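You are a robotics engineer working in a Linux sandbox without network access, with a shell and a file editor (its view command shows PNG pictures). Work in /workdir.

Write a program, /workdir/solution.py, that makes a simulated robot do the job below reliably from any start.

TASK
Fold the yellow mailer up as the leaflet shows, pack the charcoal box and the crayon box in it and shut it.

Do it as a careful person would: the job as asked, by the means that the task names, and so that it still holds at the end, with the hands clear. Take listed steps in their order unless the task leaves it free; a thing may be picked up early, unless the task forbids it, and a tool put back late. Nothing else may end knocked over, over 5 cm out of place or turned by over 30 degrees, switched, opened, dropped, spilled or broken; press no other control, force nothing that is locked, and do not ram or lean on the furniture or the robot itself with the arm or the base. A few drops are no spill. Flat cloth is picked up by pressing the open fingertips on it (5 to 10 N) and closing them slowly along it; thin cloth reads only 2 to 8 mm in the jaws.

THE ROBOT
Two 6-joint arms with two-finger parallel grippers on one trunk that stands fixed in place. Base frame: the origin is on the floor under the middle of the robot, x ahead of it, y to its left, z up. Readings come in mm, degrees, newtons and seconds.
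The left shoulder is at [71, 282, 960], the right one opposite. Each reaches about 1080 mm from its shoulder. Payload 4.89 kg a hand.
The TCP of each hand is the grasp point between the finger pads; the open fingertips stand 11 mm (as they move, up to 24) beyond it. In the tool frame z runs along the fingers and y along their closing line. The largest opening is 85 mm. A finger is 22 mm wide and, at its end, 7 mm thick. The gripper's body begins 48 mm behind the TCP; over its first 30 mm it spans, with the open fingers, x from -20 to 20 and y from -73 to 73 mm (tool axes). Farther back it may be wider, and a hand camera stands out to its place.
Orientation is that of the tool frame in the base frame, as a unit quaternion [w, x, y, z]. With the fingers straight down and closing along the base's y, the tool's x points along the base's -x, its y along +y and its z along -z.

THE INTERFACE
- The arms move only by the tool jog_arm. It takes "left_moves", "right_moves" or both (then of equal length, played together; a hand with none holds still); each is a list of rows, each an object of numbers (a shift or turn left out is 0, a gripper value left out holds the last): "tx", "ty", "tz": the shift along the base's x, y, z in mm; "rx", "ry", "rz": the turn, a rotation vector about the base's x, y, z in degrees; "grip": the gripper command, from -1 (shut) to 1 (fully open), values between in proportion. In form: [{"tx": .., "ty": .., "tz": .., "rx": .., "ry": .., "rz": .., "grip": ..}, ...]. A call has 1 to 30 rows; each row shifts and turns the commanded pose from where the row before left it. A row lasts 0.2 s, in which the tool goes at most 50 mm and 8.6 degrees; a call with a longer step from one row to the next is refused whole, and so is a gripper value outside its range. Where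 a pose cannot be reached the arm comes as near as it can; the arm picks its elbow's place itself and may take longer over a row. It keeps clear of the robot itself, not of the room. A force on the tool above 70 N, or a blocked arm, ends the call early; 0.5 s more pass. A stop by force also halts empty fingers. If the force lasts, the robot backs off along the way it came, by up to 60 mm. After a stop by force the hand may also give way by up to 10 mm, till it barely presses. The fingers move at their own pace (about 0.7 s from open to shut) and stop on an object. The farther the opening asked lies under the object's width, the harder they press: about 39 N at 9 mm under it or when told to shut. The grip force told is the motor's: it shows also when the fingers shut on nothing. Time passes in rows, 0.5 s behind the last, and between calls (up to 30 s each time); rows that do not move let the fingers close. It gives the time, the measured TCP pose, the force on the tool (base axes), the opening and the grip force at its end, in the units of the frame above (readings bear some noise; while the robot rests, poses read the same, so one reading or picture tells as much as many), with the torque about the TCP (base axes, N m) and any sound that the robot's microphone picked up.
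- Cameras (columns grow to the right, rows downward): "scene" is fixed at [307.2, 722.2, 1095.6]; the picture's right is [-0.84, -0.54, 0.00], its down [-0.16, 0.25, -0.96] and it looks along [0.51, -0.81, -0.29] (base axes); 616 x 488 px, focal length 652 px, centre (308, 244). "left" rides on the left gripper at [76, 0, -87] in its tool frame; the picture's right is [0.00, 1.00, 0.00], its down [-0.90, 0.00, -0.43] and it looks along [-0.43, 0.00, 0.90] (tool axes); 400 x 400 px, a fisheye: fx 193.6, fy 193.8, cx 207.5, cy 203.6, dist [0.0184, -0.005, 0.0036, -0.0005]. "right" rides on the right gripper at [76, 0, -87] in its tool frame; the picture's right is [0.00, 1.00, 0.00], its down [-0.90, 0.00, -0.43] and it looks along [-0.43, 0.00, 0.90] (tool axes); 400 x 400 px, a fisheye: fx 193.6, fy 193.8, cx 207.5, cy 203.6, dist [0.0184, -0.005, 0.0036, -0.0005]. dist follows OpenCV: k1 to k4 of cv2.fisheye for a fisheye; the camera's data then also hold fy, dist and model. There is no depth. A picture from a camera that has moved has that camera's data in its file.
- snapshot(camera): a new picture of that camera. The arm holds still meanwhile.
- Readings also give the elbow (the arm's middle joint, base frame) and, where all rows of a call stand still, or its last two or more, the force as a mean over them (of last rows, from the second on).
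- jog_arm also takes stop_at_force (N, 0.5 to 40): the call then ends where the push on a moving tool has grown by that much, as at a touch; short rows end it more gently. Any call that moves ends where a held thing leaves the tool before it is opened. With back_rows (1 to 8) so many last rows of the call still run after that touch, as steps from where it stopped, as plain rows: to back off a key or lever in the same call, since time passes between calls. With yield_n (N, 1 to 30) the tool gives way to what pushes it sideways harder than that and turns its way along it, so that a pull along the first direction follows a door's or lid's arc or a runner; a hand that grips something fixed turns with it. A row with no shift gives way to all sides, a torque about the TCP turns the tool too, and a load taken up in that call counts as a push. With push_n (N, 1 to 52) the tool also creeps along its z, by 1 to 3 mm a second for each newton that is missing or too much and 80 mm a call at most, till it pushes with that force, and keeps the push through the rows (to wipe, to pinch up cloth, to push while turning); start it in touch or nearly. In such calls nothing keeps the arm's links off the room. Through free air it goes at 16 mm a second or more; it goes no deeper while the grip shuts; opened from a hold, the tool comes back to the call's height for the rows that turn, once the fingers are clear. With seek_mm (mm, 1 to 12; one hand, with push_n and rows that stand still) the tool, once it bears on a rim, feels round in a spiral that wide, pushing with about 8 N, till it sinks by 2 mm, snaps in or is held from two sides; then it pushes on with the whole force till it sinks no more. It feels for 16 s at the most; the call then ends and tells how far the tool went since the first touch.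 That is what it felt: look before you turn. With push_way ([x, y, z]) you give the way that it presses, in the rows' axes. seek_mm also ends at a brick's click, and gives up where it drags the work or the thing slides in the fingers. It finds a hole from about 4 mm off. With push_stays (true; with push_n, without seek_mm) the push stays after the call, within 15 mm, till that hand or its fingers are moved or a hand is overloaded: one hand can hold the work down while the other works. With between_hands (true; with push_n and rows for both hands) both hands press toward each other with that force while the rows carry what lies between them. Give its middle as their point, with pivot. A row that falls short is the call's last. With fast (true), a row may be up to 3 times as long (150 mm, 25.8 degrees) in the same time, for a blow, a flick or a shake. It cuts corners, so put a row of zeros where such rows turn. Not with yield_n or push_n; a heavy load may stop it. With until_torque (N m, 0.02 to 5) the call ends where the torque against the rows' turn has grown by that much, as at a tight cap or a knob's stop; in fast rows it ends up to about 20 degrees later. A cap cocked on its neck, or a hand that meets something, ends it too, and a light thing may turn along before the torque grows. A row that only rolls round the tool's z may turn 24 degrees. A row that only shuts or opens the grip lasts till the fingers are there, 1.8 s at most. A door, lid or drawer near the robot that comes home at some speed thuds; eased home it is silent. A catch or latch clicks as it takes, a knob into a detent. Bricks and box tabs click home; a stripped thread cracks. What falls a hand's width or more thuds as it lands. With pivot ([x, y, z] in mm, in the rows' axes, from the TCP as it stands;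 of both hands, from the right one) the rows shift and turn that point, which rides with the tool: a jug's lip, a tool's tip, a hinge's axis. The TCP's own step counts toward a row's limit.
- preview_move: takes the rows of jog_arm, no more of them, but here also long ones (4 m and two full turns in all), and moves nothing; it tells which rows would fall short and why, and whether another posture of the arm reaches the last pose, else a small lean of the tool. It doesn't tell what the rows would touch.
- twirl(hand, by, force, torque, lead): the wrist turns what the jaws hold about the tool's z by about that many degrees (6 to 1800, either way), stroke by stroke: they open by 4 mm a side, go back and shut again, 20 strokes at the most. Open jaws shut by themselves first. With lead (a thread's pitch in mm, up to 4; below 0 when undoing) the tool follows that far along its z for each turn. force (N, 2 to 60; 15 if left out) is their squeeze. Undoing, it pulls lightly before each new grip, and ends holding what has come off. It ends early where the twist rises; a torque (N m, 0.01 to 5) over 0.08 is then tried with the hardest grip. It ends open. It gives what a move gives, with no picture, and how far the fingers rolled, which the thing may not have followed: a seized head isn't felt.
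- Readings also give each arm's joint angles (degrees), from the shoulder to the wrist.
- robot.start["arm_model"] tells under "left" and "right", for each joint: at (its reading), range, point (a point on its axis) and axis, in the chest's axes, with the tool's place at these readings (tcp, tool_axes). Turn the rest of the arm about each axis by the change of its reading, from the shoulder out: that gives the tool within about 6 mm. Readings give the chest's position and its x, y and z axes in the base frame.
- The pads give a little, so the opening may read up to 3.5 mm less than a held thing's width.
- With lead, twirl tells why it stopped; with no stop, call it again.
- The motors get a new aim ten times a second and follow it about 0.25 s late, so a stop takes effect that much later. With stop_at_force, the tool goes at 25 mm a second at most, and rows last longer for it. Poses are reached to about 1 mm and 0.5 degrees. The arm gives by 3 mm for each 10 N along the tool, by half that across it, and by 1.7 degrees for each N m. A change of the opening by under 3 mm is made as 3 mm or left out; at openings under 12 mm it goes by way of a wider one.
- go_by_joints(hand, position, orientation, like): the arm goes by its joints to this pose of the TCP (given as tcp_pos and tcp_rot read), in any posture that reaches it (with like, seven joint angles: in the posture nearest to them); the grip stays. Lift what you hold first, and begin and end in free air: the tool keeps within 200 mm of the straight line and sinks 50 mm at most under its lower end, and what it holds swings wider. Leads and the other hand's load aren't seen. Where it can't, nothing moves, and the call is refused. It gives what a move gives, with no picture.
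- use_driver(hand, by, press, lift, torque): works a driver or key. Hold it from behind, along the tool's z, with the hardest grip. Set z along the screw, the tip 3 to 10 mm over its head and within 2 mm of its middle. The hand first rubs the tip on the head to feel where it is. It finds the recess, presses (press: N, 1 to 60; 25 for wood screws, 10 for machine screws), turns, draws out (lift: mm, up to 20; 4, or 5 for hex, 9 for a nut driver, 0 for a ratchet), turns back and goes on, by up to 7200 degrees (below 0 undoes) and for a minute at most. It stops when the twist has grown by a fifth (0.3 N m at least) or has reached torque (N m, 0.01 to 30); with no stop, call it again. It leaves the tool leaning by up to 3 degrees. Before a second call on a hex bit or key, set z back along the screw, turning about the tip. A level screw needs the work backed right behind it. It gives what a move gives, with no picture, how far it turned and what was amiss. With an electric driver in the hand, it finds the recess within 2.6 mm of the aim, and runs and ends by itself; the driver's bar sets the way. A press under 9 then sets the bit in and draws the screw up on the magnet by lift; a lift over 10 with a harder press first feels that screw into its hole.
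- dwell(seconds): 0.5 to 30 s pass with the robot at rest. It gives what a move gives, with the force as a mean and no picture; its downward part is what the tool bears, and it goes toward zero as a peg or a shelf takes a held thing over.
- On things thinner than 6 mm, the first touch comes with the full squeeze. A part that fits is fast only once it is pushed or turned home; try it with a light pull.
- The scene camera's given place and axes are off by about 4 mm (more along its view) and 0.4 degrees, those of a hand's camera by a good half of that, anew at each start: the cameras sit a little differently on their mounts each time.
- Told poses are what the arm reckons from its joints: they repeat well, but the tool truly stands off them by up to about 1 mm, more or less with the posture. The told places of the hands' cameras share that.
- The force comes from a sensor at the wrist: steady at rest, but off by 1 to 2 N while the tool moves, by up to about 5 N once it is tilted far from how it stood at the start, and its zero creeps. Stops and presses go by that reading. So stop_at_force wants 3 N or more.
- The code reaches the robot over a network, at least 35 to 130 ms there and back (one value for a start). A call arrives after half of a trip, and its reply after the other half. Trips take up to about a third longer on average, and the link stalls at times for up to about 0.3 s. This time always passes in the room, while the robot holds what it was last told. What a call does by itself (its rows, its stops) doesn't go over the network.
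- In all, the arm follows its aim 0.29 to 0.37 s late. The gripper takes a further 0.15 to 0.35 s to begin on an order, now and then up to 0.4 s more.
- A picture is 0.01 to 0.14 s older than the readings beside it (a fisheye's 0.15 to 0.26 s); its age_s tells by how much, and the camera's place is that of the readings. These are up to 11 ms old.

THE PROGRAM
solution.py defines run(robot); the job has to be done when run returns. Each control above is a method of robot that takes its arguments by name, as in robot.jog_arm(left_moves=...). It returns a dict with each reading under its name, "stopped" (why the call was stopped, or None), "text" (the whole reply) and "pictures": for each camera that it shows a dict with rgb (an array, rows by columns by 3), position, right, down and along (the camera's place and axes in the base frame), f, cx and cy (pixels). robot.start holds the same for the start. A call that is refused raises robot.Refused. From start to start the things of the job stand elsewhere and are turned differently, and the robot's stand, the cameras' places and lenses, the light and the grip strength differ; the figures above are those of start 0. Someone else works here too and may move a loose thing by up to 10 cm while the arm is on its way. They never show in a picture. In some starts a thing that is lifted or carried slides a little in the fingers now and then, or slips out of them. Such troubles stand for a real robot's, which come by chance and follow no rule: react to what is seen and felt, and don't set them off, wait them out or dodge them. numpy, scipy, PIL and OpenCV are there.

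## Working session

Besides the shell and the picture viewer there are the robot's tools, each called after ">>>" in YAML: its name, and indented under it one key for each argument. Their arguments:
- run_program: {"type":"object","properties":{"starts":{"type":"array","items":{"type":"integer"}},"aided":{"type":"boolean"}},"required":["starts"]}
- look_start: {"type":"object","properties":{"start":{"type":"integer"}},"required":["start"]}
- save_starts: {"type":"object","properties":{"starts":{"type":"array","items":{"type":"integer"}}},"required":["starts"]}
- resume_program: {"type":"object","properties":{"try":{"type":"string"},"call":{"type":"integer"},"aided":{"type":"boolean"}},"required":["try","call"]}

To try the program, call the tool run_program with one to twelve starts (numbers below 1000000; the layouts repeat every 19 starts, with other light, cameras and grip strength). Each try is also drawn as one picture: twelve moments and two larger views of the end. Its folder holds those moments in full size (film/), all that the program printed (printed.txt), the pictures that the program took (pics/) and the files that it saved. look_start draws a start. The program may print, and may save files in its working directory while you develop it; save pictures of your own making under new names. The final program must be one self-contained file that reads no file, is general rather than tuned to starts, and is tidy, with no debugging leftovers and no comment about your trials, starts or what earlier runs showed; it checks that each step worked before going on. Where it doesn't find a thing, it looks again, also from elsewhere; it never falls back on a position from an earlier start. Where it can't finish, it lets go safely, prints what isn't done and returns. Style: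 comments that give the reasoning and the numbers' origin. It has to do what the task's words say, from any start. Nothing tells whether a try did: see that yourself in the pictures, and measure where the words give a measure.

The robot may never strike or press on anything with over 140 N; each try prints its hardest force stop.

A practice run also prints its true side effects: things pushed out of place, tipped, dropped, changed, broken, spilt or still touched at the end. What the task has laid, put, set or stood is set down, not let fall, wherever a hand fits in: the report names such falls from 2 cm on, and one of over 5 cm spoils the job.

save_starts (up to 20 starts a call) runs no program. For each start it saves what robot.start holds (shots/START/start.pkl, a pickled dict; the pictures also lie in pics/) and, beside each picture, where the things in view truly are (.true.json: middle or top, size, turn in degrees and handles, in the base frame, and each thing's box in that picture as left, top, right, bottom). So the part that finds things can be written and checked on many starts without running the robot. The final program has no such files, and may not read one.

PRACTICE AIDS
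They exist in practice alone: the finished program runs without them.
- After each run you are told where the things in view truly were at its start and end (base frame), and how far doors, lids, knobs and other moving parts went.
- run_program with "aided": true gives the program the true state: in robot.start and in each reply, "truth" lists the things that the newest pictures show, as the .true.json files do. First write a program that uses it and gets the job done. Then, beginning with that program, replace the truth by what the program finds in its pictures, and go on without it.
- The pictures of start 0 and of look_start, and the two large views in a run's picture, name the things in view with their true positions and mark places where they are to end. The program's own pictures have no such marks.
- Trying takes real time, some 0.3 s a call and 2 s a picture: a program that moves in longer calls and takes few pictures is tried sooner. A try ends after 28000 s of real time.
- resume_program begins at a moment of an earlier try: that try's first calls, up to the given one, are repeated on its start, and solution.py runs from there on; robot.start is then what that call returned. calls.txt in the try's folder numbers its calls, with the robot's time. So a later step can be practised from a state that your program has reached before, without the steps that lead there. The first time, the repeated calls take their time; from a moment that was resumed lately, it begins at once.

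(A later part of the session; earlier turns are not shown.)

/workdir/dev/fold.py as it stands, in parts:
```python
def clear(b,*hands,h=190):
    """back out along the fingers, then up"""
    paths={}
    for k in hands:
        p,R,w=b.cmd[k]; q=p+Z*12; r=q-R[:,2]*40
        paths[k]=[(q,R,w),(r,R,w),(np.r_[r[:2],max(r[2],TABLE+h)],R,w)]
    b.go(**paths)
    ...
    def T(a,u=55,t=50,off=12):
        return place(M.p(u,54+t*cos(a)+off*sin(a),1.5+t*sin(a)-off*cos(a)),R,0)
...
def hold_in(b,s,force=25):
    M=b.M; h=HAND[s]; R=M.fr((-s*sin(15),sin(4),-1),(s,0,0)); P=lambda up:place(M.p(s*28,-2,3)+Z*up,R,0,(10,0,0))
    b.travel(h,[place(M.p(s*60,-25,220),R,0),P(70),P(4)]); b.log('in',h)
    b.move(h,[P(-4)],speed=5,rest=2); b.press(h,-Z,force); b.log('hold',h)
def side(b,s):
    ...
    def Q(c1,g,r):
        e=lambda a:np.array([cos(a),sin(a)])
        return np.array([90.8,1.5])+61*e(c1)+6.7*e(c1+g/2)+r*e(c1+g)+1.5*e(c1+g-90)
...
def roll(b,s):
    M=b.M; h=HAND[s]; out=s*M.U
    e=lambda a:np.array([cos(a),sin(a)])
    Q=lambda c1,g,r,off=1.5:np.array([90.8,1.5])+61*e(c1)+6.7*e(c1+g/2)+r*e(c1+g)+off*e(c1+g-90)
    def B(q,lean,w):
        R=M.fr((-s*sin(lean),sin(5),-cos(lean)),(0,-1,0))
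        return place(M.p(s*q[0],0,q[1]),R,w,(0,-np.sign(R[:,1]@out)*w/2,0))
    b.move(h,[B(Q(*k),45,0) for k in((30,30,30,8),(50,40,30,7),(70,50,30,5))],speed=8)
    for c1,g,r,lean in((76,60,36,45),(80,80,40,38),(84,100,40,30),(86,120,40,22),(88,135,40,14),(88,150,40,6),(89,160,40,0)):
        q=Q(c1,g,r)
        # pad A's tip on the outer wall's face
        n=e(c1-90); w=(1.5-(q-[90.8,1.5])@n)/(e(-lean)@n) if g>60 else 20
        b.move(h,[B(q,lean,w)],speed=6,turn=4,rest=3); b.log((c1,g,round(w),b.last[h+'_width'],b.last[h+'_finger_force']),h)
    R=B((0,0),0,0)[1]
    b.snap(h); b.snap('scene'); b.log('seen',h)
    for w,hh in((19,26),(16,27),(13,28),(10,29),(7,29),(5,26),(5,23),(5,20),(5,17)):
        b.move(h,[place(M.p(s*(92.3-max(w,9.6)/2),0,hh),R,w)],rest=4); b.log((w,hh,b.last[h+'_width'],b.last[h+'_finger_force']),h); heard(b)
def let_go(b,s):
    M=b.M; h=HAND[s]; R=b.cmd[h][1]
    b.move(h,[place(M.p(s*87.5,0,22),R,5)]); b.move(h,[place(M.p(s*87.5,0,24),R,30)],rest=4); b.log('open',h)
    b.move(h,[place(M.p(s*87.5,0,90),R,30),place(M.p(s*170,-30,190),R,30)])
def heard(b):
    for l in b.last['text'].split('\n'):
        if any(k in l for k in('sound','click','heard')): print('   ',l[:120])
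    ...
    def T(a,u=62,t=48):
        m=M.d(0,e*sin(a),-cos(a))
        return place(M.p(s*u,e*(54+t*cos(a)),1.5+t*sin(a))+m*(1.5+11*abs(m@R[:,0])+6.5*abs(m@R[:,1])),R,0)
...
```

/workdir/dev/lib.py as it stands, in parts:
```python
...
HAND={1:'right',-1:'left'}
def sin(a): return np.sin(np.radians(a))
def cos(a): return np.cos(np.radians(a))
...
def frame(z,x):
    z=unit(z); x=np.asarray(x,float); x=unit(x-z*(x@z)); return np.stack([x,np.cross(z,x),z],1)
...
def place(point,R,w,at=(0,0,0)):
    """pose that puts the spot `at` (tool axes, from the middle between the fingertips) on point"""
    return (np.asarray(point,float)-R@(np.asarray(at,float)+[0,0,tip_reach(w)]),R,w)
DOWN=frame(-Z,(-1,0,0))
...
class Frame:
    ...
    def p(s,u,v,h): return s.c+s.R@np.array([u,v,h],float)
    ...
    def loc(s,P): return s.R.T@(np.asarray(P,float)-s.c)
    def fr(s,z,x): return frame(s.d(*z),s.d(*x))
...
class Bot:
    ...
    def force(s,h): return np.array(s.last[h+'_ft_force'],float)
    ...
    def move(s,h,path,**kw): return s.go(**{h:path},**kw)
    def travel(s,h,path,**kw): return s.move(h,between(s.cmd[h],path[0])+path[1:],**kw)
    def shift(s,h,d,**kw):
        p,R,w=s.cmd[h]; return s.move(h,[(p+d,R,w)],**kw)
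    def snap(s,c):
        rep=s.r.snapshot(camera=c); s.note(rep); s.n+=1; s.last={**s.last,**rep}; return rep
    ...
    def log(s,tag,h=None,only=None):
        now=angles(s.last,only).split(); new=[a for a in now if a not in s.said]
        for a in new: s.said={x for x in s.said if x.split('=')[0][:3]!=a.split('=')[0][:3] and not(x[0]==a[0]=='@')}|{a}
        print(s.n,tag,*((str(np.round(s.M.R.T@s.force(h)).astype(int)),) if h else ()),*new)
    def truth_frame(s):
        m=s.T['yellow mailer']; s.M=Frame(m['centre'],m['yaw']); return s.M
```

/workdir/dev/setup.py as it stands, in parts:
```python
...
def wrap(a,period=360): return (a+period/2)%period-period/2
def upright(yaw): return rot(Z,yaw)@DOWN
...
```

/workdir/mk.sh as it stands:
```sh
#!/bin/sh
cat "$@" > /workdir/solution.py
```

>>> resume_program:
  try: "020_start0"
  call: 188
  aided: true

```text
start 0: the program ran to its end; ended at 517 s after 48 calls; force stops 0; side effects: none; picture: runs/021_start0/film.png
truly, at the start (base frame, mm): yellow mailer middle [758.0, -20.0, 741.0], turned 27.0 degrees; charcoal box middle [812.0, 296.0, 748.0], turned -58.0 degrees; yellow mailer inside top [756.0, -17.0, 743.0], turned 27.0 degrees; crayon box middle [900.0, -337.0, 748.0], turned -11.0 degrees; yellow mailer tuck flap middle [647.0, 200.0, 741.0], turned to -0.0 degrees (shut 90.0, open 0.0); yellow mailer right lid wing middle [773.0, 175.0, 741.0], turned to 0.0 degrees (shut 90.0, open 0.0); yellow mailer left inner wall middle [589.0, -105.0, 741.0], turned to 0.0 degrees (shut 90.0, open 0.0); yellow mailer lid middle [682.0, 129.0, 741.0], turned to -0.0 degrees (shut 90.0, open 0.0); yellow mailer left wall top middle [619.0, -90.0, 741.0], turned to -0.0 degrees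 (shut 90.0, open 0.0); yellow mailer left front ear middle [696.0, -145.0, 741.0], turned to -0.0 degrees (shut 90.0, open 0.0); yellow mailer left outer wall middle [649.0, -75.0, 741.0], turned to -0.0 degrees (shut 90.0, open 0.0); yellow mailer left lid wing middle [591.0, 84.0, 741.0], turned to 0.0 degrees (shut 90.0, open 0.0); yellow mailer right back ear middle [820.0, 104.0, 741.0], turned to 0.0 degrees (shut 90.0, open 0.0); yellow mailer back wall middle [720.0, 55.0, 741.0], turned to -0.0 degrees (shut 90.0, open 0.0); yellow mailer left back ear middle [621.0, 4.0, 741.0], turned to 0.0 degrees (shut 90.0, open 0.0); yellow mailer front wall middle [795.0, -96.0, 741.0], turned to 0.0 degrees (shut 90.0, open 0.0)
truly, at the end (base frame, mm): yellow mailer middle [643.0, -2.0, 741.0], turned -85.0 degrees; charcoal box middle [700.0, 390.0, 748.0], turned 0.0 degrees; yellow mailer inside top [647.0, -2.0, 743.0], turned -85.0 degrees; crayon box middle [700.0, -390.0, 748.0], turned 0.0 degrees; yellow mailer right lid wing middle [689.0, -76.0, 857.0], turned to 95.4 degrees (shut 90.0, open 0.0); yellow mailer left lid wing middle [695.0, 105.0, 855.0], turned to 0.1 degrees (shut 90.0, open 0.0); yellow mailer right wall top middle [651.0, -95.0, 803.0], turned to 74.6 degrees (shut 90.0, open 0.0); yellow mailer left wall top middle [636.0, 85.0, 803.0], turned to 80.5 degrees (shut 90.0, open 0.0); yellow mailer right inner wall middle [649.0, -63.0, 809.0], turned to 12.7 degrees (shut 90.0, open 0.0); yellow mailer right outer wall middle [651.0, -95.0, 772.0], turned to 84.3 degrees (shut 90.0, open 0.0); yellow mailer tuck flap middle [710.0, 4.0, 934.0], turned to 0.1 degrees (shut 90.0, open 0.0); yellow mailer right front ear middle [620.0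, -92.0, 771.0], turned to 89.4 degrees (shut 90.0, open 0.0); yellow mailer left outer wall middle [635.0, 89.0, 772.0], turned to 89.6 degrees (shut 90.0, open 0.0); yellow mailer left inner wall middle [636.0, 82.0, 774.0], turned to 98.7 degrees (shut 90.0, open 0.0); yellow mailer right back ear middle [683.0, -87.0, 772.0], turned to 89.1 degrees (shut 90.0, open 0.0); yellow mailer lid middle [704.0, 3.0, 855.0], turned to -1.5 degrees (shut 90.0, open 0.0)
truly, parts that move: yellow mailer tuck flap turns from 90 (shut) to 0 (open) degrees: -0 at the start, -0 to 0.1 on the way, 0.1 at the end; yellow mailer right lid wing turns from 90 (shut) to 0 (open) degrees: 0 at the start, 0 to 162.2 on the way, 95.4 at the end; yellow mailer left inner wall turns from 90 (shut) to 0 (open) degrees: 0 at the start, 0 to 109.3 on the way, 98.7 at the end; yellow mailer lid turns from 90 (shut) to 0 (open) degrees: -0 at the start, -1.5 to -0 on the way, -1.5 at the end; yellow mailer left wall top turns from 90 (shut) to 0 (open) degrees: -0 at the start, -1.5 to 93.7 on the way, 80.5 at the end; yellow mailer left front ear turns from 90 (shut) to 0 (open) degrees: -0 at the start, -0 to 90.2 on the way, 89.5 at the end; yellow mailer left outer wall turns from 90 (shut) to 0 (open) degrees: -0 at the start, -0 to 90.4 on the way, 89.6 at the end; yellow mailer left lid wing turns from 90 (shut) to 0 (open) degrees: 0 at the start, 0 to 0.1 on the way, 0.1 at the end
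189 (5, 23, 9.7, 14.5) [-1 -1 10] @642,-2,-85 B=85 F=87 Lbe=90 Lfe=90 Li=103 Lo=90 Lt=77 Lw=0 Rbe=90 Rfe=92 Ro=0 lid=-1
190 (5, 20, 9.7, 15.2) [-2 -3 16] Li=102 Lt=78
191 (5, 17, 9.7, 15.1) [-2 -3 20] B=87 F=88 Li=100 Lt=80
    heard: click, click
dict_keys(['stopped', 'text', 't', 'left_tcp_pos', 'left_tcp_rot', 'left_ft_force', 'left_mean force', 'left_torque', 'left_width', 'left_finger_force', 'left_joint angles', 'left_elbow', 'right_tcp_pos', 'right_tcp_rot', 'right_ft_force', 'right_mean force', 'right_torque', 'right_width', 'right_finger_force', 'right_joint angles', 'right_elbow', "left joints allow a turn about the tool's z of", 'chest position', 'chest axes', 'heard', 'truth', 'pictures'])
SHORT 192 right 11 mm 0 deg []
194 out B=88 Rt=0 Rw=28
197 edge [10 -2  4] Ri=0
r 54.50000000000001
198 lift [10 -1  2] @643,-2,-85 Ri=10 Rt=9
199 lift [11  0  6] @643,-1,-85 Ri=25 Rt=14
200 let go Ri=7 Rt=0
202 (15, 25) [ 1  0 -1] @643,-2,-85 Ri=17 Ro=14 Rt=9
203 (30, 35) [ 1  0 -1] @643,-2,-85,t1 Ro=32
204 (45, 50) [1 0 0] @643,-2,-85 Ri=16 Ro=55 Rt=8
205 (55, 65) [ 5 -1  2] Ri=2 Ro=78 Rt=-3 Rw=49
206 rest Ri=5 Ro=26 Rt=-2
209 (76, 60, 20, 20.9, 0.9) [ 6 -2  6] @644,-2,-85 Rbe=91 Ri=10 Ro=90 Rt=6 Rw=118
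210 (80, 80, 51, 55.1, 2.5) [4 1 7] Lt=81 Ri=14 Rt=8 Rw=135
211 (84, 100, 51, 56.2, 4.5) [0 0 8] Rbe=90 Ri=25 Rt=23 Rw=160
212 (86, 120, 45, 50.4, 4.4) [ 4  0 10] Rbe=91 Ri=24 Rt=43 Rw=162
213 (88, 135, 38, 43.2, 6.0) [ 9 -3 12] Rbe=92 Ri=19 Rt=62 Rw=108
214 (88, 150, 29, 36.4, 4.9) [ 9  0 12] Ri=18 Rt=75 Rw=103
215 (89, 160, 23, 34.9, 18.0) [10  0 12] Ri=12 Rt=88 Rw=124
217 seen [10  0 12]
218 (19, 26, 34.9, 18.3) [ 4  0 14]
219 (16, 27, 34.9, 17.9) [ 3  0 11] Rbe=90 Ri=11 Rt=89 Rw=122
220 (13, 28, 35.3, 18.0) [3 1 9] Ro=88 Rt=93 Rw=118
221 (10, 29, 35.3, 17.3) [2 1 5] Ro=87 Rw=115
222 (7, 29, 35.3, 17.1) [2 1 5]
223 (5, 26, 35.3, 17.4) [ 4  1 12] Ro=86 Rt=94 Rw=114
224 (5, 23, 35.3, 16.0) [ 4  1 14] Ri=14
225 (5, 20, 35.3, 15.9) [ 4 -1 17] Ri=17 Rt=93 Rw=115
226 (5, 17, 35.3, 14.8) [ 4 -1 18] Ri=21 Ro=87
STOP 228 stopped in row 5 (right hand): the held thing left the tool; the commanded pose is now the measured one
229 open [-1  2  7] @643,-2,-85 Rbe=89 Rfe=89 Ri=18 Rt=94 Rw=116
SHORT 231 left 8 mm 1 deg []
232 open [0 0 0] B=87 Li=99 Lt=80 Ri=13 Rt=75 Rw=95 lid=-2
236 end Ro=84 tuck=0
```

```bash
cd /workdir
cat > dev/m.py <<'E'
def run(robot):
    b=Bot(robot); b.n=194; b.M=Frame((642.3,-2),-85.2); M=b.M
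    R=M.fr((0,sin(5),-1),(0,-1,0))
    b.cmd['left']=place(M.p(-87.5,0,17),R,5); b.cmd['right']=b.cmd['right'][:2]+(0,)
    b.move('left',[place(M.p(-87.5,0,21),R,5)],speed=3)
    def W(a,r,w):
        d=M.d(cos(a),-sin(a),0); R=frame(-d*cos(25)-Z*sin(25),Z)
        return place(M.p(79.8,59.9,120)+d*r,R,w)
    b.travel('right',[W(28,120,40),W(28,22,40),W(28,22,0)],rest=3); b.log('pinch','right')
    for a in(10,-5,-15,-25):
        b.move('right',[W(a,22,0)],turn=4,rest=3); b.log(a,'right')
    b.move('right',[W(-5,22,0),W(-5,22,30)],rest=3); b.log('open'); b.move('right',[W(-5,120,30)]); b.shift('right',Z*40)
    side(b,1); roll(b,1); let_go(b,1); let_go(b,-1)
    b.snap('left'); b.snap('right'); b.snap('scene'); b.log('end')
E
./mk.sh dev/lib.py dev/setup.py dev/fold.py dev/m.py
```

```text
(no output)
```

>>> resume_program:
  try: "021_start0"
  call: 194
  aided: true

```text
start 0: the program ran to its end; ended at 533 s after 53 calls; force stops 0; side effects: none; picture: runs/022_start0/film.png
truly, at the start (base frame, mm): yellow mailer middle [758.0, -20.0, 741.0], turned 27.0 degrees; charcoal box middle [812.0, 296.0, 748.0], turned -58.0 degrees; yellow mailer inside top [756.0, -17.0, 743.0], turned 27.0 degrees; crayon box middle [900.0, -337.0, 748.0], turned -11.0 degrees; yellow mailer tuck flap middle [647.0, 200.0, 741.0], turned to -0.0 degrees (shut 90.0, open 0.0); yellow mailer right lid wing middle [773.0, 175.0, 741.0], turned to 0.0 degrees (shut 90.0, open 0.0); yellow mailer left inner wall middle [589.0, -105.0, 741.0], turned to 0.0 degrees (shut 90.0, open 0.0); yellow mailer lid middle [682.0, 129.0, 741.0], turned to -0.0 degrees (shut 90.0, open 0.0); yellow mailer left wall top middle [619.0, -90.0, 741.0], turned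 to -0.0 degrees (shut 90.0, open 0.0); yellow mailer left front ear middle [696.0, -145.0, 741.0], turned to -0.0 degrees (shut 90.0, open 0.0); yellow mailer left outer wall middle [649.0, -75.0, 741.0], turned to -0.0 degrees (shut 90.0, open 0.0); yellow mailer left lid wing middle [591.0, 84.0, 741.0], turned to 0.0 degrees (shut 90.0, open 0.0); yellow mailer right back ear middle [820.0, 104.0, 741.0], turned to 0.0 degrees (shut 90.0, open 0.0); yellow mailer back wall middle [720.0, 55.0, 741.0], turned to -0.0 degrees (shut 90.0, open 0.0); yellow mailer left back ear middle [621.0, 4.0, 741.0], turned to 0.0 degrees (shut 90.0, open 0.0); yellow mailer front wall middle [795.0, -96.0, 741.0], turned to 0.0 degrees (shut 90.0, open 0.0)
truly, at the end (base frame, mm): yellow mailer middle [644.0, -2.0, 741.0], turned -85.0 degrees; charcoal box middle [700.0, 390.0, 748.0], turned 0.0 degrees; yellow mailer inside top [648.0, -2.0, 743.0], turned -85.0 degrees; crayon box middle [700.0, -390.0, 748.0], turned 0.0 degrees; yellow mailer left lid wing middle [691.0, 105.0, 855.0], turned to 0.1 degrees (shut 90.0, open 0.0); yellow mailer right lid wing middle [711.0, -98.0, 855.0], turned to -3.9 degrees (shut 90.0, open 0.0); yellow mailer right inner wall middle [653.0, -99.0, 805.0], turned to 52.9 degrees (shut 90.0, open 0.0); yellow mailer right wall top middle [655.0, -129.0, 793.0], turned to 57.9 degrees (shut 90.0, open 0.0); yellow mailer left wall top middle [636.0, 85.0, 803.0], turned to 80.4 degrees (shut 90.0, open 0.0); yellow mailer tuck flap middle [701.0, 3.0, 934.0], turned to 0.1 degrees (shut 90.0, open 0.0); yellow mailer right front ear middle [621.0, -92.0, 771.0], turned to 88.8 degrees (shut 90.0, open 0.0); yellow mailer right outer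 wall middle [654.0, -111.0, 766.0], turned to 51.5 degrees (shut 90.0, open 0.0); yellow mailer left outer wall middle [635.0, 89.0, 772.0], turned to 89.6 degrees (shut 90.0, open 0.0); yellow mailer left inner wall middle [636.0, 82.0, 774.0], turned to 98.8 degrees (shut 90.0, open 0.0); yellow mailer right back ear middle [683.0, -87.0, 771.0], turned to 88.7 degrees (shut 90.0, open 0.0); yellow mailer lid middle [700.0, 3.0, 855.0], turned to 1.3 degrees (shut 90.0, open 0.0)
truly, parts that move: yellow mailer tuck flap turns from 90 (shut) to 0 (open) degrees: -0 at the start, -0 to 0.1 on the way, 0.1 at the end; yellow mailer right lid wing turns from 90 (shut) to 0 (open) degrees: 0 at the start, -23.9 to 28.2 on the way, -3.9 at the end; yellow mailer left inner wall turns from 90 (shut) to 0 (open) degrees: 0 at the start, 0 to 108.6 on the way, 98.8 at the end; yellow mailer lid turns from 90 (shut) to 0 (open) degrees: -0 at the start, -1.1 to 1.6 on the way, 1.3 at the end; yellow mailer left wall top turns from 90 (shut) to 0 (open) degrees: -0 at the start, -0 to 80.6 on the way, 80.4 at the end; yellow mailer left front ear turns from 90 (shut) to 0 (open) degrees: -0 at the start, -0 to 89.8 on the way, 89.5 at the end; yellow mailer left outer wall turns from 90 (shut) to 0 (open) degrees: -0 at the start, -0 to 90.3 on the way, 89.6 at the end; yellow mailer left lid wing turns from 90 (shut) to 0 (open) degrees: 0 at the start, 0 to 0.1 on the way, 0.1 at the end
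197 pinch [-3 -3 -2] @644,-3,-85 B=88 F=88 Lfe=90 Li=100 Lo=90 Lt=80 Lw=0 Rbe=90 Rfe=92 Ro=0 Rw=28 lid=1
198 10 [-4 -2 -1] @644,-3,-84 Rw=11
199 -5 [-4 -2 -1] @645,-3,-84 Rw=-4 lid=2 tuck=0
200 -15 [-2 -3 -1] Rw=-14
201 -25 [-2 -2 -1] Rw=-24
202 open Rw=-4 lid=1
208 edge [10 -2  4] @644,0,-85 Ri=0 Rt=0
r 55.38318551166756
209 lift [ 8 -1  1] Ri=10 Rt=10
210 lift [ 9 -2  5] Ri=26 Rt=14
211 let go @644,-1,-85 Ri=8 Rt=0
213 (15, 25) [ 1  0 -1] Ri=18 Ro=15 Rt=9
214 (30, 35) [ 1  0 -1] @644,-1,-85,t1 Ri=17 Ro=34
215 (45, 50) [ 1 -1  0] @644,-2,-85 Ri=16 Ro=57 Rt=8
216 (55, 65) [1 0 0] Ri=14 Ro=74 Rt=6
217 rest Ri=6 Ro=25 Rt=-2
SHORT 219 right 3 mm 0 deg []
220 (76, 60, 20, 20.2, 0.1) [1 0 0] @643,-2,-85 Ri=18 Ro=90 Rt=10
221 (80, 80, 51, 51.8, 0.9) [ 0 -1  3] @644,-2,-85 Ri=24 Rt=36
222 (84, 100, 51, 51.5, 0.5) [1 1 2] Rt=65
223 (86, 120, 45, 44.6, 0.0) [0 0 2] Ri=22 Rt=90
224 (88, 135, 38, 38.2, 1.7) [0 0 3] Lt=81 Ri=30 Rt=99
STOP 225 stopped in row 5 (right hand): the held thing left the tool; the commanded pose is now the measured one
226 (88, 150, 29, 29.2, 1.3) [-1  0  2] Rfe=91 Ri=47
227 (89, 160, 23, 22.3, 3.7) [ 1 -1  3] Rfe=90 Ri=60
229 seen [ 1 -1  3] Lbe=90
230 (19, 26, 22.0, 7.9) [0 0 5] Lt=80 Ri=61 Rt=98
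231 (16, 27, 21.2, 16.4) [-2 -1  3] @644,-3,-85 Rfe=89 Ri=64 Ro=89 Rt=97
232 (13, 28, 20.5, 22.8) [-4  0  1] @643,-3,-85 Lt=81 Ri=68 Rt=94
233 (10, 29, 19.4, 36.1) [-5 -1  1] @644,-4,-85,t1 Ri=74 Rt=90
234 (7, 29, 19.1, 34.9) [-5 -1  1] Ri=76 Rt=88
235 (5, 26, 18.7, 33.5) [-4  0  5] @643,-3,-85 Ri=78 Rt=87
236 (5, 23, 17.6, 29.4) [-3 -3 13] Ri=84 Rt=83
237 (5, 20, 16.6, 25.8) [ 0 -6 17] @644,-3,-85 Ri=89 Rt=80
238 (5, 17, 16.6, 25.0) [ 1 -7 25] Ri=90 Rt=79
240 open [-1 -1  0] @644,-2,-85 Lt=80 Ri=85
SHORT 242 left 4 mm 0 deg []
243 open [ 0  0 -1] Li=99 Ri=53 Rt=58
247 end Rbe=89 Ro=52
```

```bash
cd /workdir
python3 - <<'E'
s=open('dev/fold.py').read()
a=s.index("    for c1,g,r,lean in((76,60"); b=s.index("def let_go")
s=s[:a]+'''    path=[]
    for c1,g,r,lean in((76,60,36,45),(84,80,40,38),(87,100,40,30),(88,120,42,22),(89,135,46,14),(89,150,51,6),(89,156,52,0)):
        q=Q(c1,g,r)
        # pad A's tip on the outer wall's face
        n=e(c1-90); w=(1.5-(q-[90.8,1.5])@n)/(e(-lean)@n) if g>60 else 20
        path.append(B(q,lean,w))
    b.move(h,path,speed=6,turn=4,rest=2); R=path[-1][1]
    print(q,w); b.snap(h); b.snap('scene'); b.log('seen',h)
    for w,hh in((25,16),(21,17.5),(17,19),(13,20.5),(10,22),(7,23),(4,20),(4,17),(4,14),(4,11)):
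        b.move(h,[place(M.p(s*(92.3-max(w,9.6)/2),0,hh),R,w)],rest=3); b.log((w,hh,b.last[h+'_width'],b.last[h+'_finger_force']),h); heard(b)
        if b.last.get('heard'): print(repr(b.last['heard'])); break
'''+s[b:]
open('dev/fold.py','w').write(s)
E
cat > dev/m.py <<'E'
def run(robot):
    b=Bot(robot); b.n=204; b.M=Frame((644,-1.5),-85); M=b.M
    R=M.fr((0,sin(5),-1),(0,-1,0))
    b.cmd['left']=place(Frame((642.3,-2),-85.2).p(-87.5,0,21),R,5); b.cmd['right']=b.cmd['right'][:2]+(30,)
    let_go(b,-1); b.snap('left'); b.log('free'); hold_in(b,-1); b.snap('right')
    side(b,1); roll(b,1); let_go(b,1); clear(b,'left'); b.shift('left',M.d(-150,-20,0))
    b.snap('left'); b.snap('right'); b.snap('scene'); b.log('end')
E
./mk.sh dev/lib.py dev/setup.py dev/fold.py dev/m.py
```

```text
(no output)
```

>>> resume_program:
  try: "022_start0"
  call: 204
  aided: true

```text
start 0: the program ran to its end; ended at 545 s after 50 calls; force stops 0; side effects: none; picture: runs/023_start0/film.png
truly, at the start (base frame, mm): yellow mailer middle [758.0, -20.0, 741.0], turned 27.0 degrees; charcoal box middle [812.0, 296.0, 748.0], turned -58.0 degrees; yellow mailer inside top [756.0, -17.0, 743.0], turned 27.0 degrees; crayon box middle [900.0, -337.0, 748.0], turned -11.0 degrees; yellow mailer tuck flap middle [647.0, 200.0, 741.0], turned to -0.0 degrees (shut 90.0, open 0.0); yellow mailer right lid wing middle [773.0, 175.0, 741.0], turned to 0.0 degrees (shut 90.0, open 0.0); yellow mailer left inner wall middle [589.0, -105.0, 741.0], turned to 0.0 degrees (shut 90.0, open 0.0); yellow mailer lid middle [682.0, 129.0, 741.0], turned to -0.0 degrees (shut 90.0, open 0.0); yellow mailer left wall top middle [619.0, -90.0, 741.0], turned to -0.0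 degrees (shut 90.0, open 0.0); yellow mailer left front ear middle [696.0, -145.0, 741.0], turned to -0.0 degrees (shut 90.0, open 0.0); yellow mailer left outer wall middle [649.0, -75.0, 741.0], turned to -0.0 degrees (shut 90.0, open 0.0); yellow mailer left lid wing middle [591.0, 84.0, 741.0], turned to 0.0 degrees (shut 90.0, open 0.0); yellow mailer right back ear middle [820.0, 104.0, 741.0], turned to 0.0 degrees (shut 90.0, open 0.0); yellow mailer back wall middle [720.0, 55.0, 741.0], turned to -0.0 degrees (shut 90.0, open 0.0); yellow mailer left back ear middle [621.0, 4.0, 741.0], turned to 0.0 degrees (shut 90.0, open 0.0); yellow mailer front wall middle [795.0, -96.0, 741.0], turned to 0.0 degrees (shut 90.0, open 0.0)
truly, at the end (base frame, mm): yellow mailer middle [644.0, -2.0, 741.0], turned -85.0 degrees; charcoal box middle [700.0, 390.0, 748.0], turned 0.0 degrees; yellow mailer inside top [648.0, -1.0, 743.0], turned -85.0 degrees; crayon box middle [700.0, -390.0, 748.0], turned 0.0 degrees; yellow mailer left lid wing middle [691.0, 105.0, 855.0], turned to 0.1 degrees (shut 90.0, open 0.0); yellow mailer right lid wing middle [711.0, -98.0, 855.0], turned to -3.9 degrees (shut 90.0, open 0.0); yellow mailer left wall top middle [636.0, 86.0, 803.0], turned to 80.4 degrees (shut 90.0, open 0.0); yellow mailer right wall top middle [652.0, -89.0, 803.0], turned to 76.2 degrees (shut 90.0, open 0.0); yellow mailer left outer wall middle [636.0, 89.0, 772.0], turned to 89.6 degrees (shut 90.0, open 0.0); yellow mailer left inner wall middle [637.0, 82.0, 774.0], turned to 98.8 degrees (shut 90.0, open 0.0); yellow mailer tuck flap middle [701.0, 4.0, 934.0], turned to 0.1 degrees (shut 90.0, open 0.0); yellow mailer right outer wall middle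 [652.0, -92.0, 772.0], turned to 89.7 degrees (shut 90.0, open 0.0); yellow mailer right inner wall middle [652.0, -85.0, 774.0], turned to 103.0 degrees (shut 90.0, open 0.0); yellow mailer right back ear middle [683.0, -86.0, 771.0], turned to 89.5 degrees (shut 90.0, open 0.0); yellow mailer lid middle [701.0, 3.0, 855.0], turned to 1.3 degrees (shut 90.0, open 0.0); yellow mailer front wall middle [589.0, -7.0, 772.0], turned to 88.1 degrees (shut 90.0, open 0.0)
truly, parts that move: yellow mailer tuck flap turns from 90 (shut) to 0 (open) degrees: -0 at the start, -0 to 0.1 on the way, 0.1 at the end; yellow mailer right lid wing turns from 90 (shut) to 0 (open) degrees: 0 at the start, -23.9 to 28.2 on the way, -3.9 at the end; yellow mailer left inner wall turns from 90 (shut) to 0 (open) degrees: 0 at the start, 0 to 100 on the way, 98.8 at the end; yellow mailer lid turns from 90 (shut) to 0 (open) degrees: -0 at the start, -1.1 to 1.6 on the way, 1.3 at the end; yellow mailer left wall top turns from 90 (shut) to 0 (open) degrees: -0 at the start, -0 to 80.5 on the way, 80.4 at the end; yellow mailer left front ear turns from 90 (shut) to 0 (open) degrees: -0 at the start, -0 to 89.6 on the way, 89.5 at the end; yellow mailer left outer wall turns from 90 (shut) to 0 (open) degrees: -0 at the start, -0 to 90 on the way, 89.6 at the end; yellow mailer left lid wing turns from 90 (shut) to 0 (open) degrees: 0 at the start, 0 to 0.1 on the way, 0.1 at the end
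206 open [0 0 0] @644,-2,-85 B=88 F=88 Lfe=90 Li=99 Lo=90 Lt=80 Lw=0 Rbe=90 Rfe=92 Rw=-4 lid=1 tuck=0
208 free Ri=0 Ro=0 Rt=0
209 in [ 0  0 -1]
212 hold [-3 -6 24]
222 edge [9 1 2]
r 55.69386921353714
223 lift [8 0 1] Ri=10 Rt=10
224 lift [ 9 -2  4] Ri=26 Rt=14
225 let go @645,-2,-85 Ri=8 Rt=0
227 (15, 25) [ 0  0 -1] Ri=17 Ro=16 Rt=8
228 (30, 35) [ 1  0 -2] Ri=16 Ro=34
229 (45, 50) [1 0 0] Ro=56
230 (55, 65) [ 1 -1  0] Ri=15 Ro=73 Rt=7
231 rest Ri=6 Ro=24 Rt=-2
[62.  17.5] 30.578869861313958
236 seen [ 3 -1  4] Ri=54 Ro=90 Rt=99
237 (25, 16, 26.3, 2.3) [ 3 -1  4] Rfe=90 Ri=61 Rt=98
238 (21, 17.5, 24.8, 11.4) [ 2 -1  0] Ri=65 Ro=89 Rt=96
239 (17, 19, 20.5, 10.9) [ 1  1 -1] Rbe=89 Rfe=89 Ri=83 Rt=83
240 (13, 20.5, 16.6, 10.1) [ 2  1 -4] Ri=97 Rt=75
241 (10, 22, 11.5, 6.4) [ 3 -1 -5] Rbe=90 Rfe=90 Ri=107 Ro=90 Rt=70
242 (7, 23, 9.7, 9.9) [ 5 -1 -7] Ri=110
243 (4, 20, 9.4, 18.6) [ 5 -3  0]
244 (4, 17, 9.4, 18.2) [ 6 -5  6] Rt=71
245 (4, 14, 9.4, 18.6) [ 7 -7 15] Ri=109
246 (4, 11, 9.4, 18.2) [ 7 -7 17] Ri=108 Rt=72
248 open [ 1 -1  0] Ri=103 Rt=76
254 end @644,-2,-85
```

```bash
cd /workdir && cat > dev/pack.py <<'E'
def seat(b,s):
    M=b.M; h=HAND[s]; R=M.fr((0,sin(5),-1),(0,-1,0)); P=lambda hh:place(M.p(s*86.5,0,hh),R,0)
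    b.travel(h,[P(110),P(70)])
    for hh in np.arange(64,45,-3):
        b.move(h,[P(hh)],speed=3,rest=2); b.log(('seat',int(hh)),h); heard(b)
        if b.last.get('heard') or b.force(h)[2]>42: break
    b.move(h,[P(70)],speed=5); b.move(h,[P(110),place(M.p(s*170,-30,190),R,0)]); b.log('seated')
def pick(b,h,name,width,along=0):
    t=b.T[name]; yaw=wrap(t['yaw'],180); R=upright(yaw); c=np.array([*t['centre'][:2],TABLE])+R[:,0]*along
    b.travel(h,[place(c+Z*160,R,width+25),place(c+Z*20,R,width+25),place(c+Z*5,R,width+25)]); f=b.force(h)
    b.move(h,[place(c+Z*5,R,width+6),place(c+Z*5,R,width-4)],rest=4); b.carrying=True
    b.move(h,[place(c+Z*100,R,width-4)],speed=20,rest=4); print('grip',b.last[h+'_width'],b.last[h+'_finger_force'],b.force(h)-f)
def put(b,h,R,v,floor,width,front):
    M=b.M; P=lambda v,hh,w=width-4:place(M.p(0,v,hh),R,w)
    b.travel(h,[P(front,100),P(v,78)],speed=25); b.log('over',h)
    b.move(h,[P(v,floor+12)],speed=12); b.move(h,[P(v,floor+4.5)],speed=3,rest=2); b.log('down',h); b.carrying=False
    b.snap('scene')
    b.move(h,[P(v,floor+5,width+8)],rest=4); b.move(h,[P(v,72,width+8),P(front,100,width+8)],speed=15); b.log('up',h)
def pack(b):
    M=b.M
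    b.snap('right'); pick(b,'right','crayon box',48,10); put(b,'right',M.fr((0,0,-1),(0,-1,0)),-5,3,48,-25)
    b.move('right',[place(M.p(220,-40,200),DOWN,85)])
    b.snap('left'); pick(b,'left','charcoal box',40); put(b,'left',M.fr((0,0,-1),(-1,0,0)),-14,20,40,-35)
    b.snap('left'); b.snap('right'); b.log('packed')
    for n in('crayon box','charcoal box'): print(n,M.loc(b.T[n]['centre']),b.T[n]['yaw'],b.T[n]['tilt'])
def pinch_lid(b,s,lv=56):
    M=b.M; h=HAND[s]; R=M.fr((0,0,-1),(s,0,0)); P=lambda hh,w:place(M.p(s*20,lv,hh),R,w)
    b.shift(h,Z*(TABLE+260-b.cmd[h][0][2]))
    b.travel(h,[P(240,60),P(150,60)]); b.move(h,[P(150,20),P(150,0)],speed=5,rest=4); b.log(('lid pinched',b.last[h+'_width']),h)
def wing(b,s,lv=56,top=163):
    M=b.M; h=HAND[s]
    def E(a,r=35,off=0,back=0):
        d=M.d(s*cos(a),-sin(a),0); m=M.d(s*sin(a),cos(a),0)
        psi=np.interp(a,(0,90,150),(-5,0,18))
        R=M.fr((-s*sin(45)*cos(psi),sin(45)*sin(psi),-cos(45)),(0,-1,0))
        p=M.p(s*79.8,lv,117)+d*r+m*(1.5+off+11*abs(m@R[:,0])+6.5*abs(m@R[:,1]))
        return place(p-R[:,2]*back,R,0)
    b.travel(h,[E(-10,40,6,110),E(-10,40,6,40),E(-10,40,6)]); b.log('behind',h)
    for seg in((0,15,30,45,60,75,90),(105,120,135),(148,top)):
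        b.move(h,[E(a) for a in seg],speed=9,rest=2); b.log(seg[-1],h)
    b.snap('scene'); b.r.dwell(seconds=4); b.n+=1
    b.move(h,[E(a) for a in(140,120,100,80,65)]+[E(65,back=110)],speed=20); b.log('free',h)
def unpinch(b,s):
    M=b.M; h=HAND[s]; p,R,w=b.cmd[h]
    b.move(h,[(p,R,40)],rest=3); b.move(h,[(p+Z*95,R,40),(p+Z*95+M.d(s*170,0,0),R,40)]); b.log('unpinched')
E
cat > dev/m.py <<'E'
def run(robot):
    b=Bot(robot); b.n=249; b.M=Frame((644.3,-2),-85); M=b.M
    b.cmd['left']=b.cmd['left'][:2]+(0,); b.cmd['right']=b.cmd['right'][:2]+(30,)
    b.snap('right'); seat(b,1); clear(b,'left'); b.shift('left',M.d(-200,-20,0))
    pack(b); b.move('left',[place(M.p(-220,-40,200),DOWN,85)]); M=b.truth_frame()
    pinch_lid(b,1); wing(b,-1); unpinch(b,1); pinch_lid(b,-1); wing(b,1)
    b.snap('right'); b.snap('scene'); b.log('end')
E
./mk.sh dev/lib.py dev/setup.py dev/fold.py dev/pack.py dev/m.py
```

```text
(no output)
```

>>> resume_program:
  try: "023_start0"
  call: 249
  aided: true

```text
start 0: the program ran to its end; ended at 657 s after 55 calls; force stops 0; side effects: kit box lid is still touched; kit box flap is still touched; picture: runs/024_start0/film.png
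truly, at the start (base frame, mm): yellow mailer middle [758.0, -20.0, 741.0], turned 27.0 degrees; charcoal box middle [812.0, 296.0, 748.0], turned -58.0 degrees; yellow mailer inside top [756.0, -17.0, 743.0], turned 27.0 degrees; crayon box middle [900.0, -337.0, 748.0], turned -11.0 degrees; yellow mailer tuck flap middle [647.0, 200.0, 741.0], turned to -0.0 degrees (shut 90.0, open 0.0); yellow mailer right lid wing middle [773.0, 175.0, 741.0], turned to 0.0 degrees (shut 90.0, open 0.0); yellow mailer left inner wall middle [589.0, -105.0, 741.0], turned to 0.0 degrees (shut 90.0, open 0.0); yellow mailer lid middle [682.0, 129.0, 741.0], turned to -0.0 degrees (shut 90.0, open 0.0); yellow mailer left wall top middle [619.0, -90.0, 741.0], turned to -0.0 degrees (shut 90.0, open 0.0); yellow mailer left front ear middle [696.0, -145.0, 741.0], turned to -0.0 degrees (shut 90.0, open 0.0); yellow mailer left outer wall middle [649.0, -75.0, 741.0], turned to -0.0 degrees (shut 90.0, open 0.0); yellow mailer left lid wing middle [591.0, 84.0, 741.0], turned to 0.0 degrees (shut 90.0, open 0.0); yellow mailer right back ear middle [820.0, 104.0, 741.0], turned to 0.0 degrees (shut 90.0, open 0.0); yellow mailer back wall middle [720.0, 55.0, 741.0], turned to -0.0 degrees (shut 90.0, open 0.0); yellow mailer left back ear middle [621.0, 4.0, 741.0], turned to 0.0 degrees (shut 90.0, open 0.0); yellow mailer front wall middle [795.0, -96.0, 741.0], turned to 0.0 degrees (shut 90.0, open 0.0)
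truly, at the end (base frame, mm): yellow mailer middle [645.0, -12.0, 742.0], turned -89.0 degrees; charcoal box middle [629.0, -4.0, 752.0], turned -85.0 degrees; yellow mailer inside top [649.0, -12.0, 743.0], turned -89.0 degrees; crayon box middle [700.0, -390.0, 748.0], turned 0.0 degrees; yellow mailer tuck flap middle [700.0, -11.0, 934.0], turned to 0.0 degrees (shut 90.0, open 0.0); yellow mailer lid middle [699.0, -11.0, 855.0], turned to 0.0 degrees (shut 90.0, open 0.0); yellow mailer left lid wing middle [676.0, 67.0, 856.0], turned to 92.5 degrees (shut 90.0, open 0.0); yellow mailer right lid wing middle [678.0, -89.0, 856.0], turned to 95.3 degrees (shut 90.0, open 0.0); yellow mailer left wall top middle [644.0, 75.0, 803.0], turned to 80.4 degrees (shut 90.0, open 0.0); yellow mailer back wall middle [699.0, -11.0, 772.0], turned to 89.7 degrees (shut 90.0, open 0.0); yellow mailer left inner wall middle [644.0, 72.0, 774.0], turned to 98.8 degrees (shut 90.0, open 0.0); yellow mailer right wall top middle [647.0, -100.0, 803.0], turned to 80.6 degrees (shut 90.0, open 0.0); yellow mailer left outer wall middle [644.0, 79.0, 772.0], turned to 89.6 degrees (shut 90.0, open 0.0); yellow mailer front wall middle [591.0, -13.0, 772.0], turned to 89.4 degrees (shut 90.0, open 0.0); yellow mailer right back ear middle [677.0, -99.0, 771.0], turned to 89.5 degrees (shut 90.0, open 0.0); yellow mailer right inner wall middle [647.0, -96.0, 774.0], turned to 98.6 degrees (shut 90.0, open 0.0)
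truly, parts that move: yellow mailer tuck flap turns from 90 (shut) to 0 (open) degrees: -0 at the start, -0.1 to 1.3 on the way, 0 at the end; yellow mailer right lid wing turns from 90 (shut) to 0 (open) degrees: 0 at the start, -3.9 to 163.3 on the way, 95.3 at the end; yellow mailer left inner wall turns from 90 (shut) to 0 (open) degrees: 0 at the start, 0 to 99.9 on the way, 98.8 at the end; yellow mailer lid turns from 90 (shut) to 0 (open) degrees: -0 at the start, -0.1 to 1.4 on the way, 0 at the end; yellow mailer left wall top turns from 90 (shut) to 0 (open) degrees: -0 at the start, -0 to 80.5 on the way, 80.4 at the end; yellow mailer left front ear turns from 90 (shut) to 0 (open) degrees: -0 at the start, -0 to 89.5 on the way, 89.5 at the end; yellow mailer left outer wall turns from 90 (shut) to 0 (open) degrees: -0 at the start, -0 to 89.7 on the way, 89.6 at the end; yellow mailer left lid wing turns from 90 (shut) to 0 (open) degrees: 0 at the start, 0 to 158.7 on the way, 92.5 at the end
252 ('seat', 64) [1 1 3] @645,-2,-85 B=89 F=89 Lfe=90 Li=99 Lo=90 Lt=80 Rbe=90 Rfe=90 Ri=99 Ro=90 Rt=81 Rw=-4
    heard: click, click
254 seated lid=1
SHORT 255 left 11 mm 0 deg []
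STOP 260 stopped in row 5 (right hand): the held thing left the tool; the commanded pose is now the measured one
grip 43.6 0.1 [ 0.2  0.4 -0.5]
261 over [ 0 -1  0] @644,-2,-85 tuck=0
263 down [ 1 -1  0]
266 up [ 0 -1  0]
grip 39.2 10.7 [-0.2  0.5 -1.5]
272 over [ 0  0 -1] @649,-12,-90 Lw=0
274 down [0 0 0]
277 up [0 1 0] @644,-12,-89 lid=0
279 packed
crayon box [391.4  21.7   8. ] 0.0 0
charcoal box [  0.6 -16.4  11. ] -85.0 0
283 ('lid pinched', 2.9) [ 0 -1  0] @646,-12,-89 tuck=1
284 behind [ 0 -1  0] @646,-13,-89 B=90
285 90 [-2  0 -1] @645,-13,-88 Lw=86
286 135 [-3 -1 -1] @646,-13,-89 Lw=129
287 163 [-2 -1 -1] Lw=159
290 free [ 0 -1 -1] @646,-12,-89 Lw=92
292 unpinched
295 ('lid pinched', 2.9) [0 0 0] @645,-12,-89 tuck=0
296 behind [ 0 -1  0]
297 90 [ 1  0 -1] @644,-11,-90 Rw=86
298 135 [ 2 -2 -1] @645,-11,-89 Rw=131
299 163 [ 1 -3 -1] @646,-12,-89 Rw=163
302 free [-1 -1  0] @645,-12,-89 Rw=95
304 end
```

```bash
cd /workdir && ls dev runs && wc -l dev/*.py && cat mk.sh
```

```text
dev:
cam.py
e1.py
e2.py
e3.py
e4.py
fold.py
last.sh
lib.py
m.py
mont.py
pack.py
setup.py

runs:
002_start7
003_start7
004_start7
005_start7
006_start7
007_start7
008_start7
009_start7
010_start7
011_start7
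012_start0
013_start0
014_start0
015_start0
016_start0
017_start0
018_start0
019_start0
020_start0
021_start0
022_start0
023_start0
024_start0
   26 dev/cam.py
   16 dev/e1.py
   25 dev/e2.py
   16 dev/e3.py
   20 dev/e4.py
  149 dev/fold.py
  112 dev/lib.py
    7 dev/m.py
   12 dev/mont.py
   45 dev/pack.py
   45 dev/setup.py
  473 total
#!/bin/sh
cat "$@" > /workdir/solution.py
```

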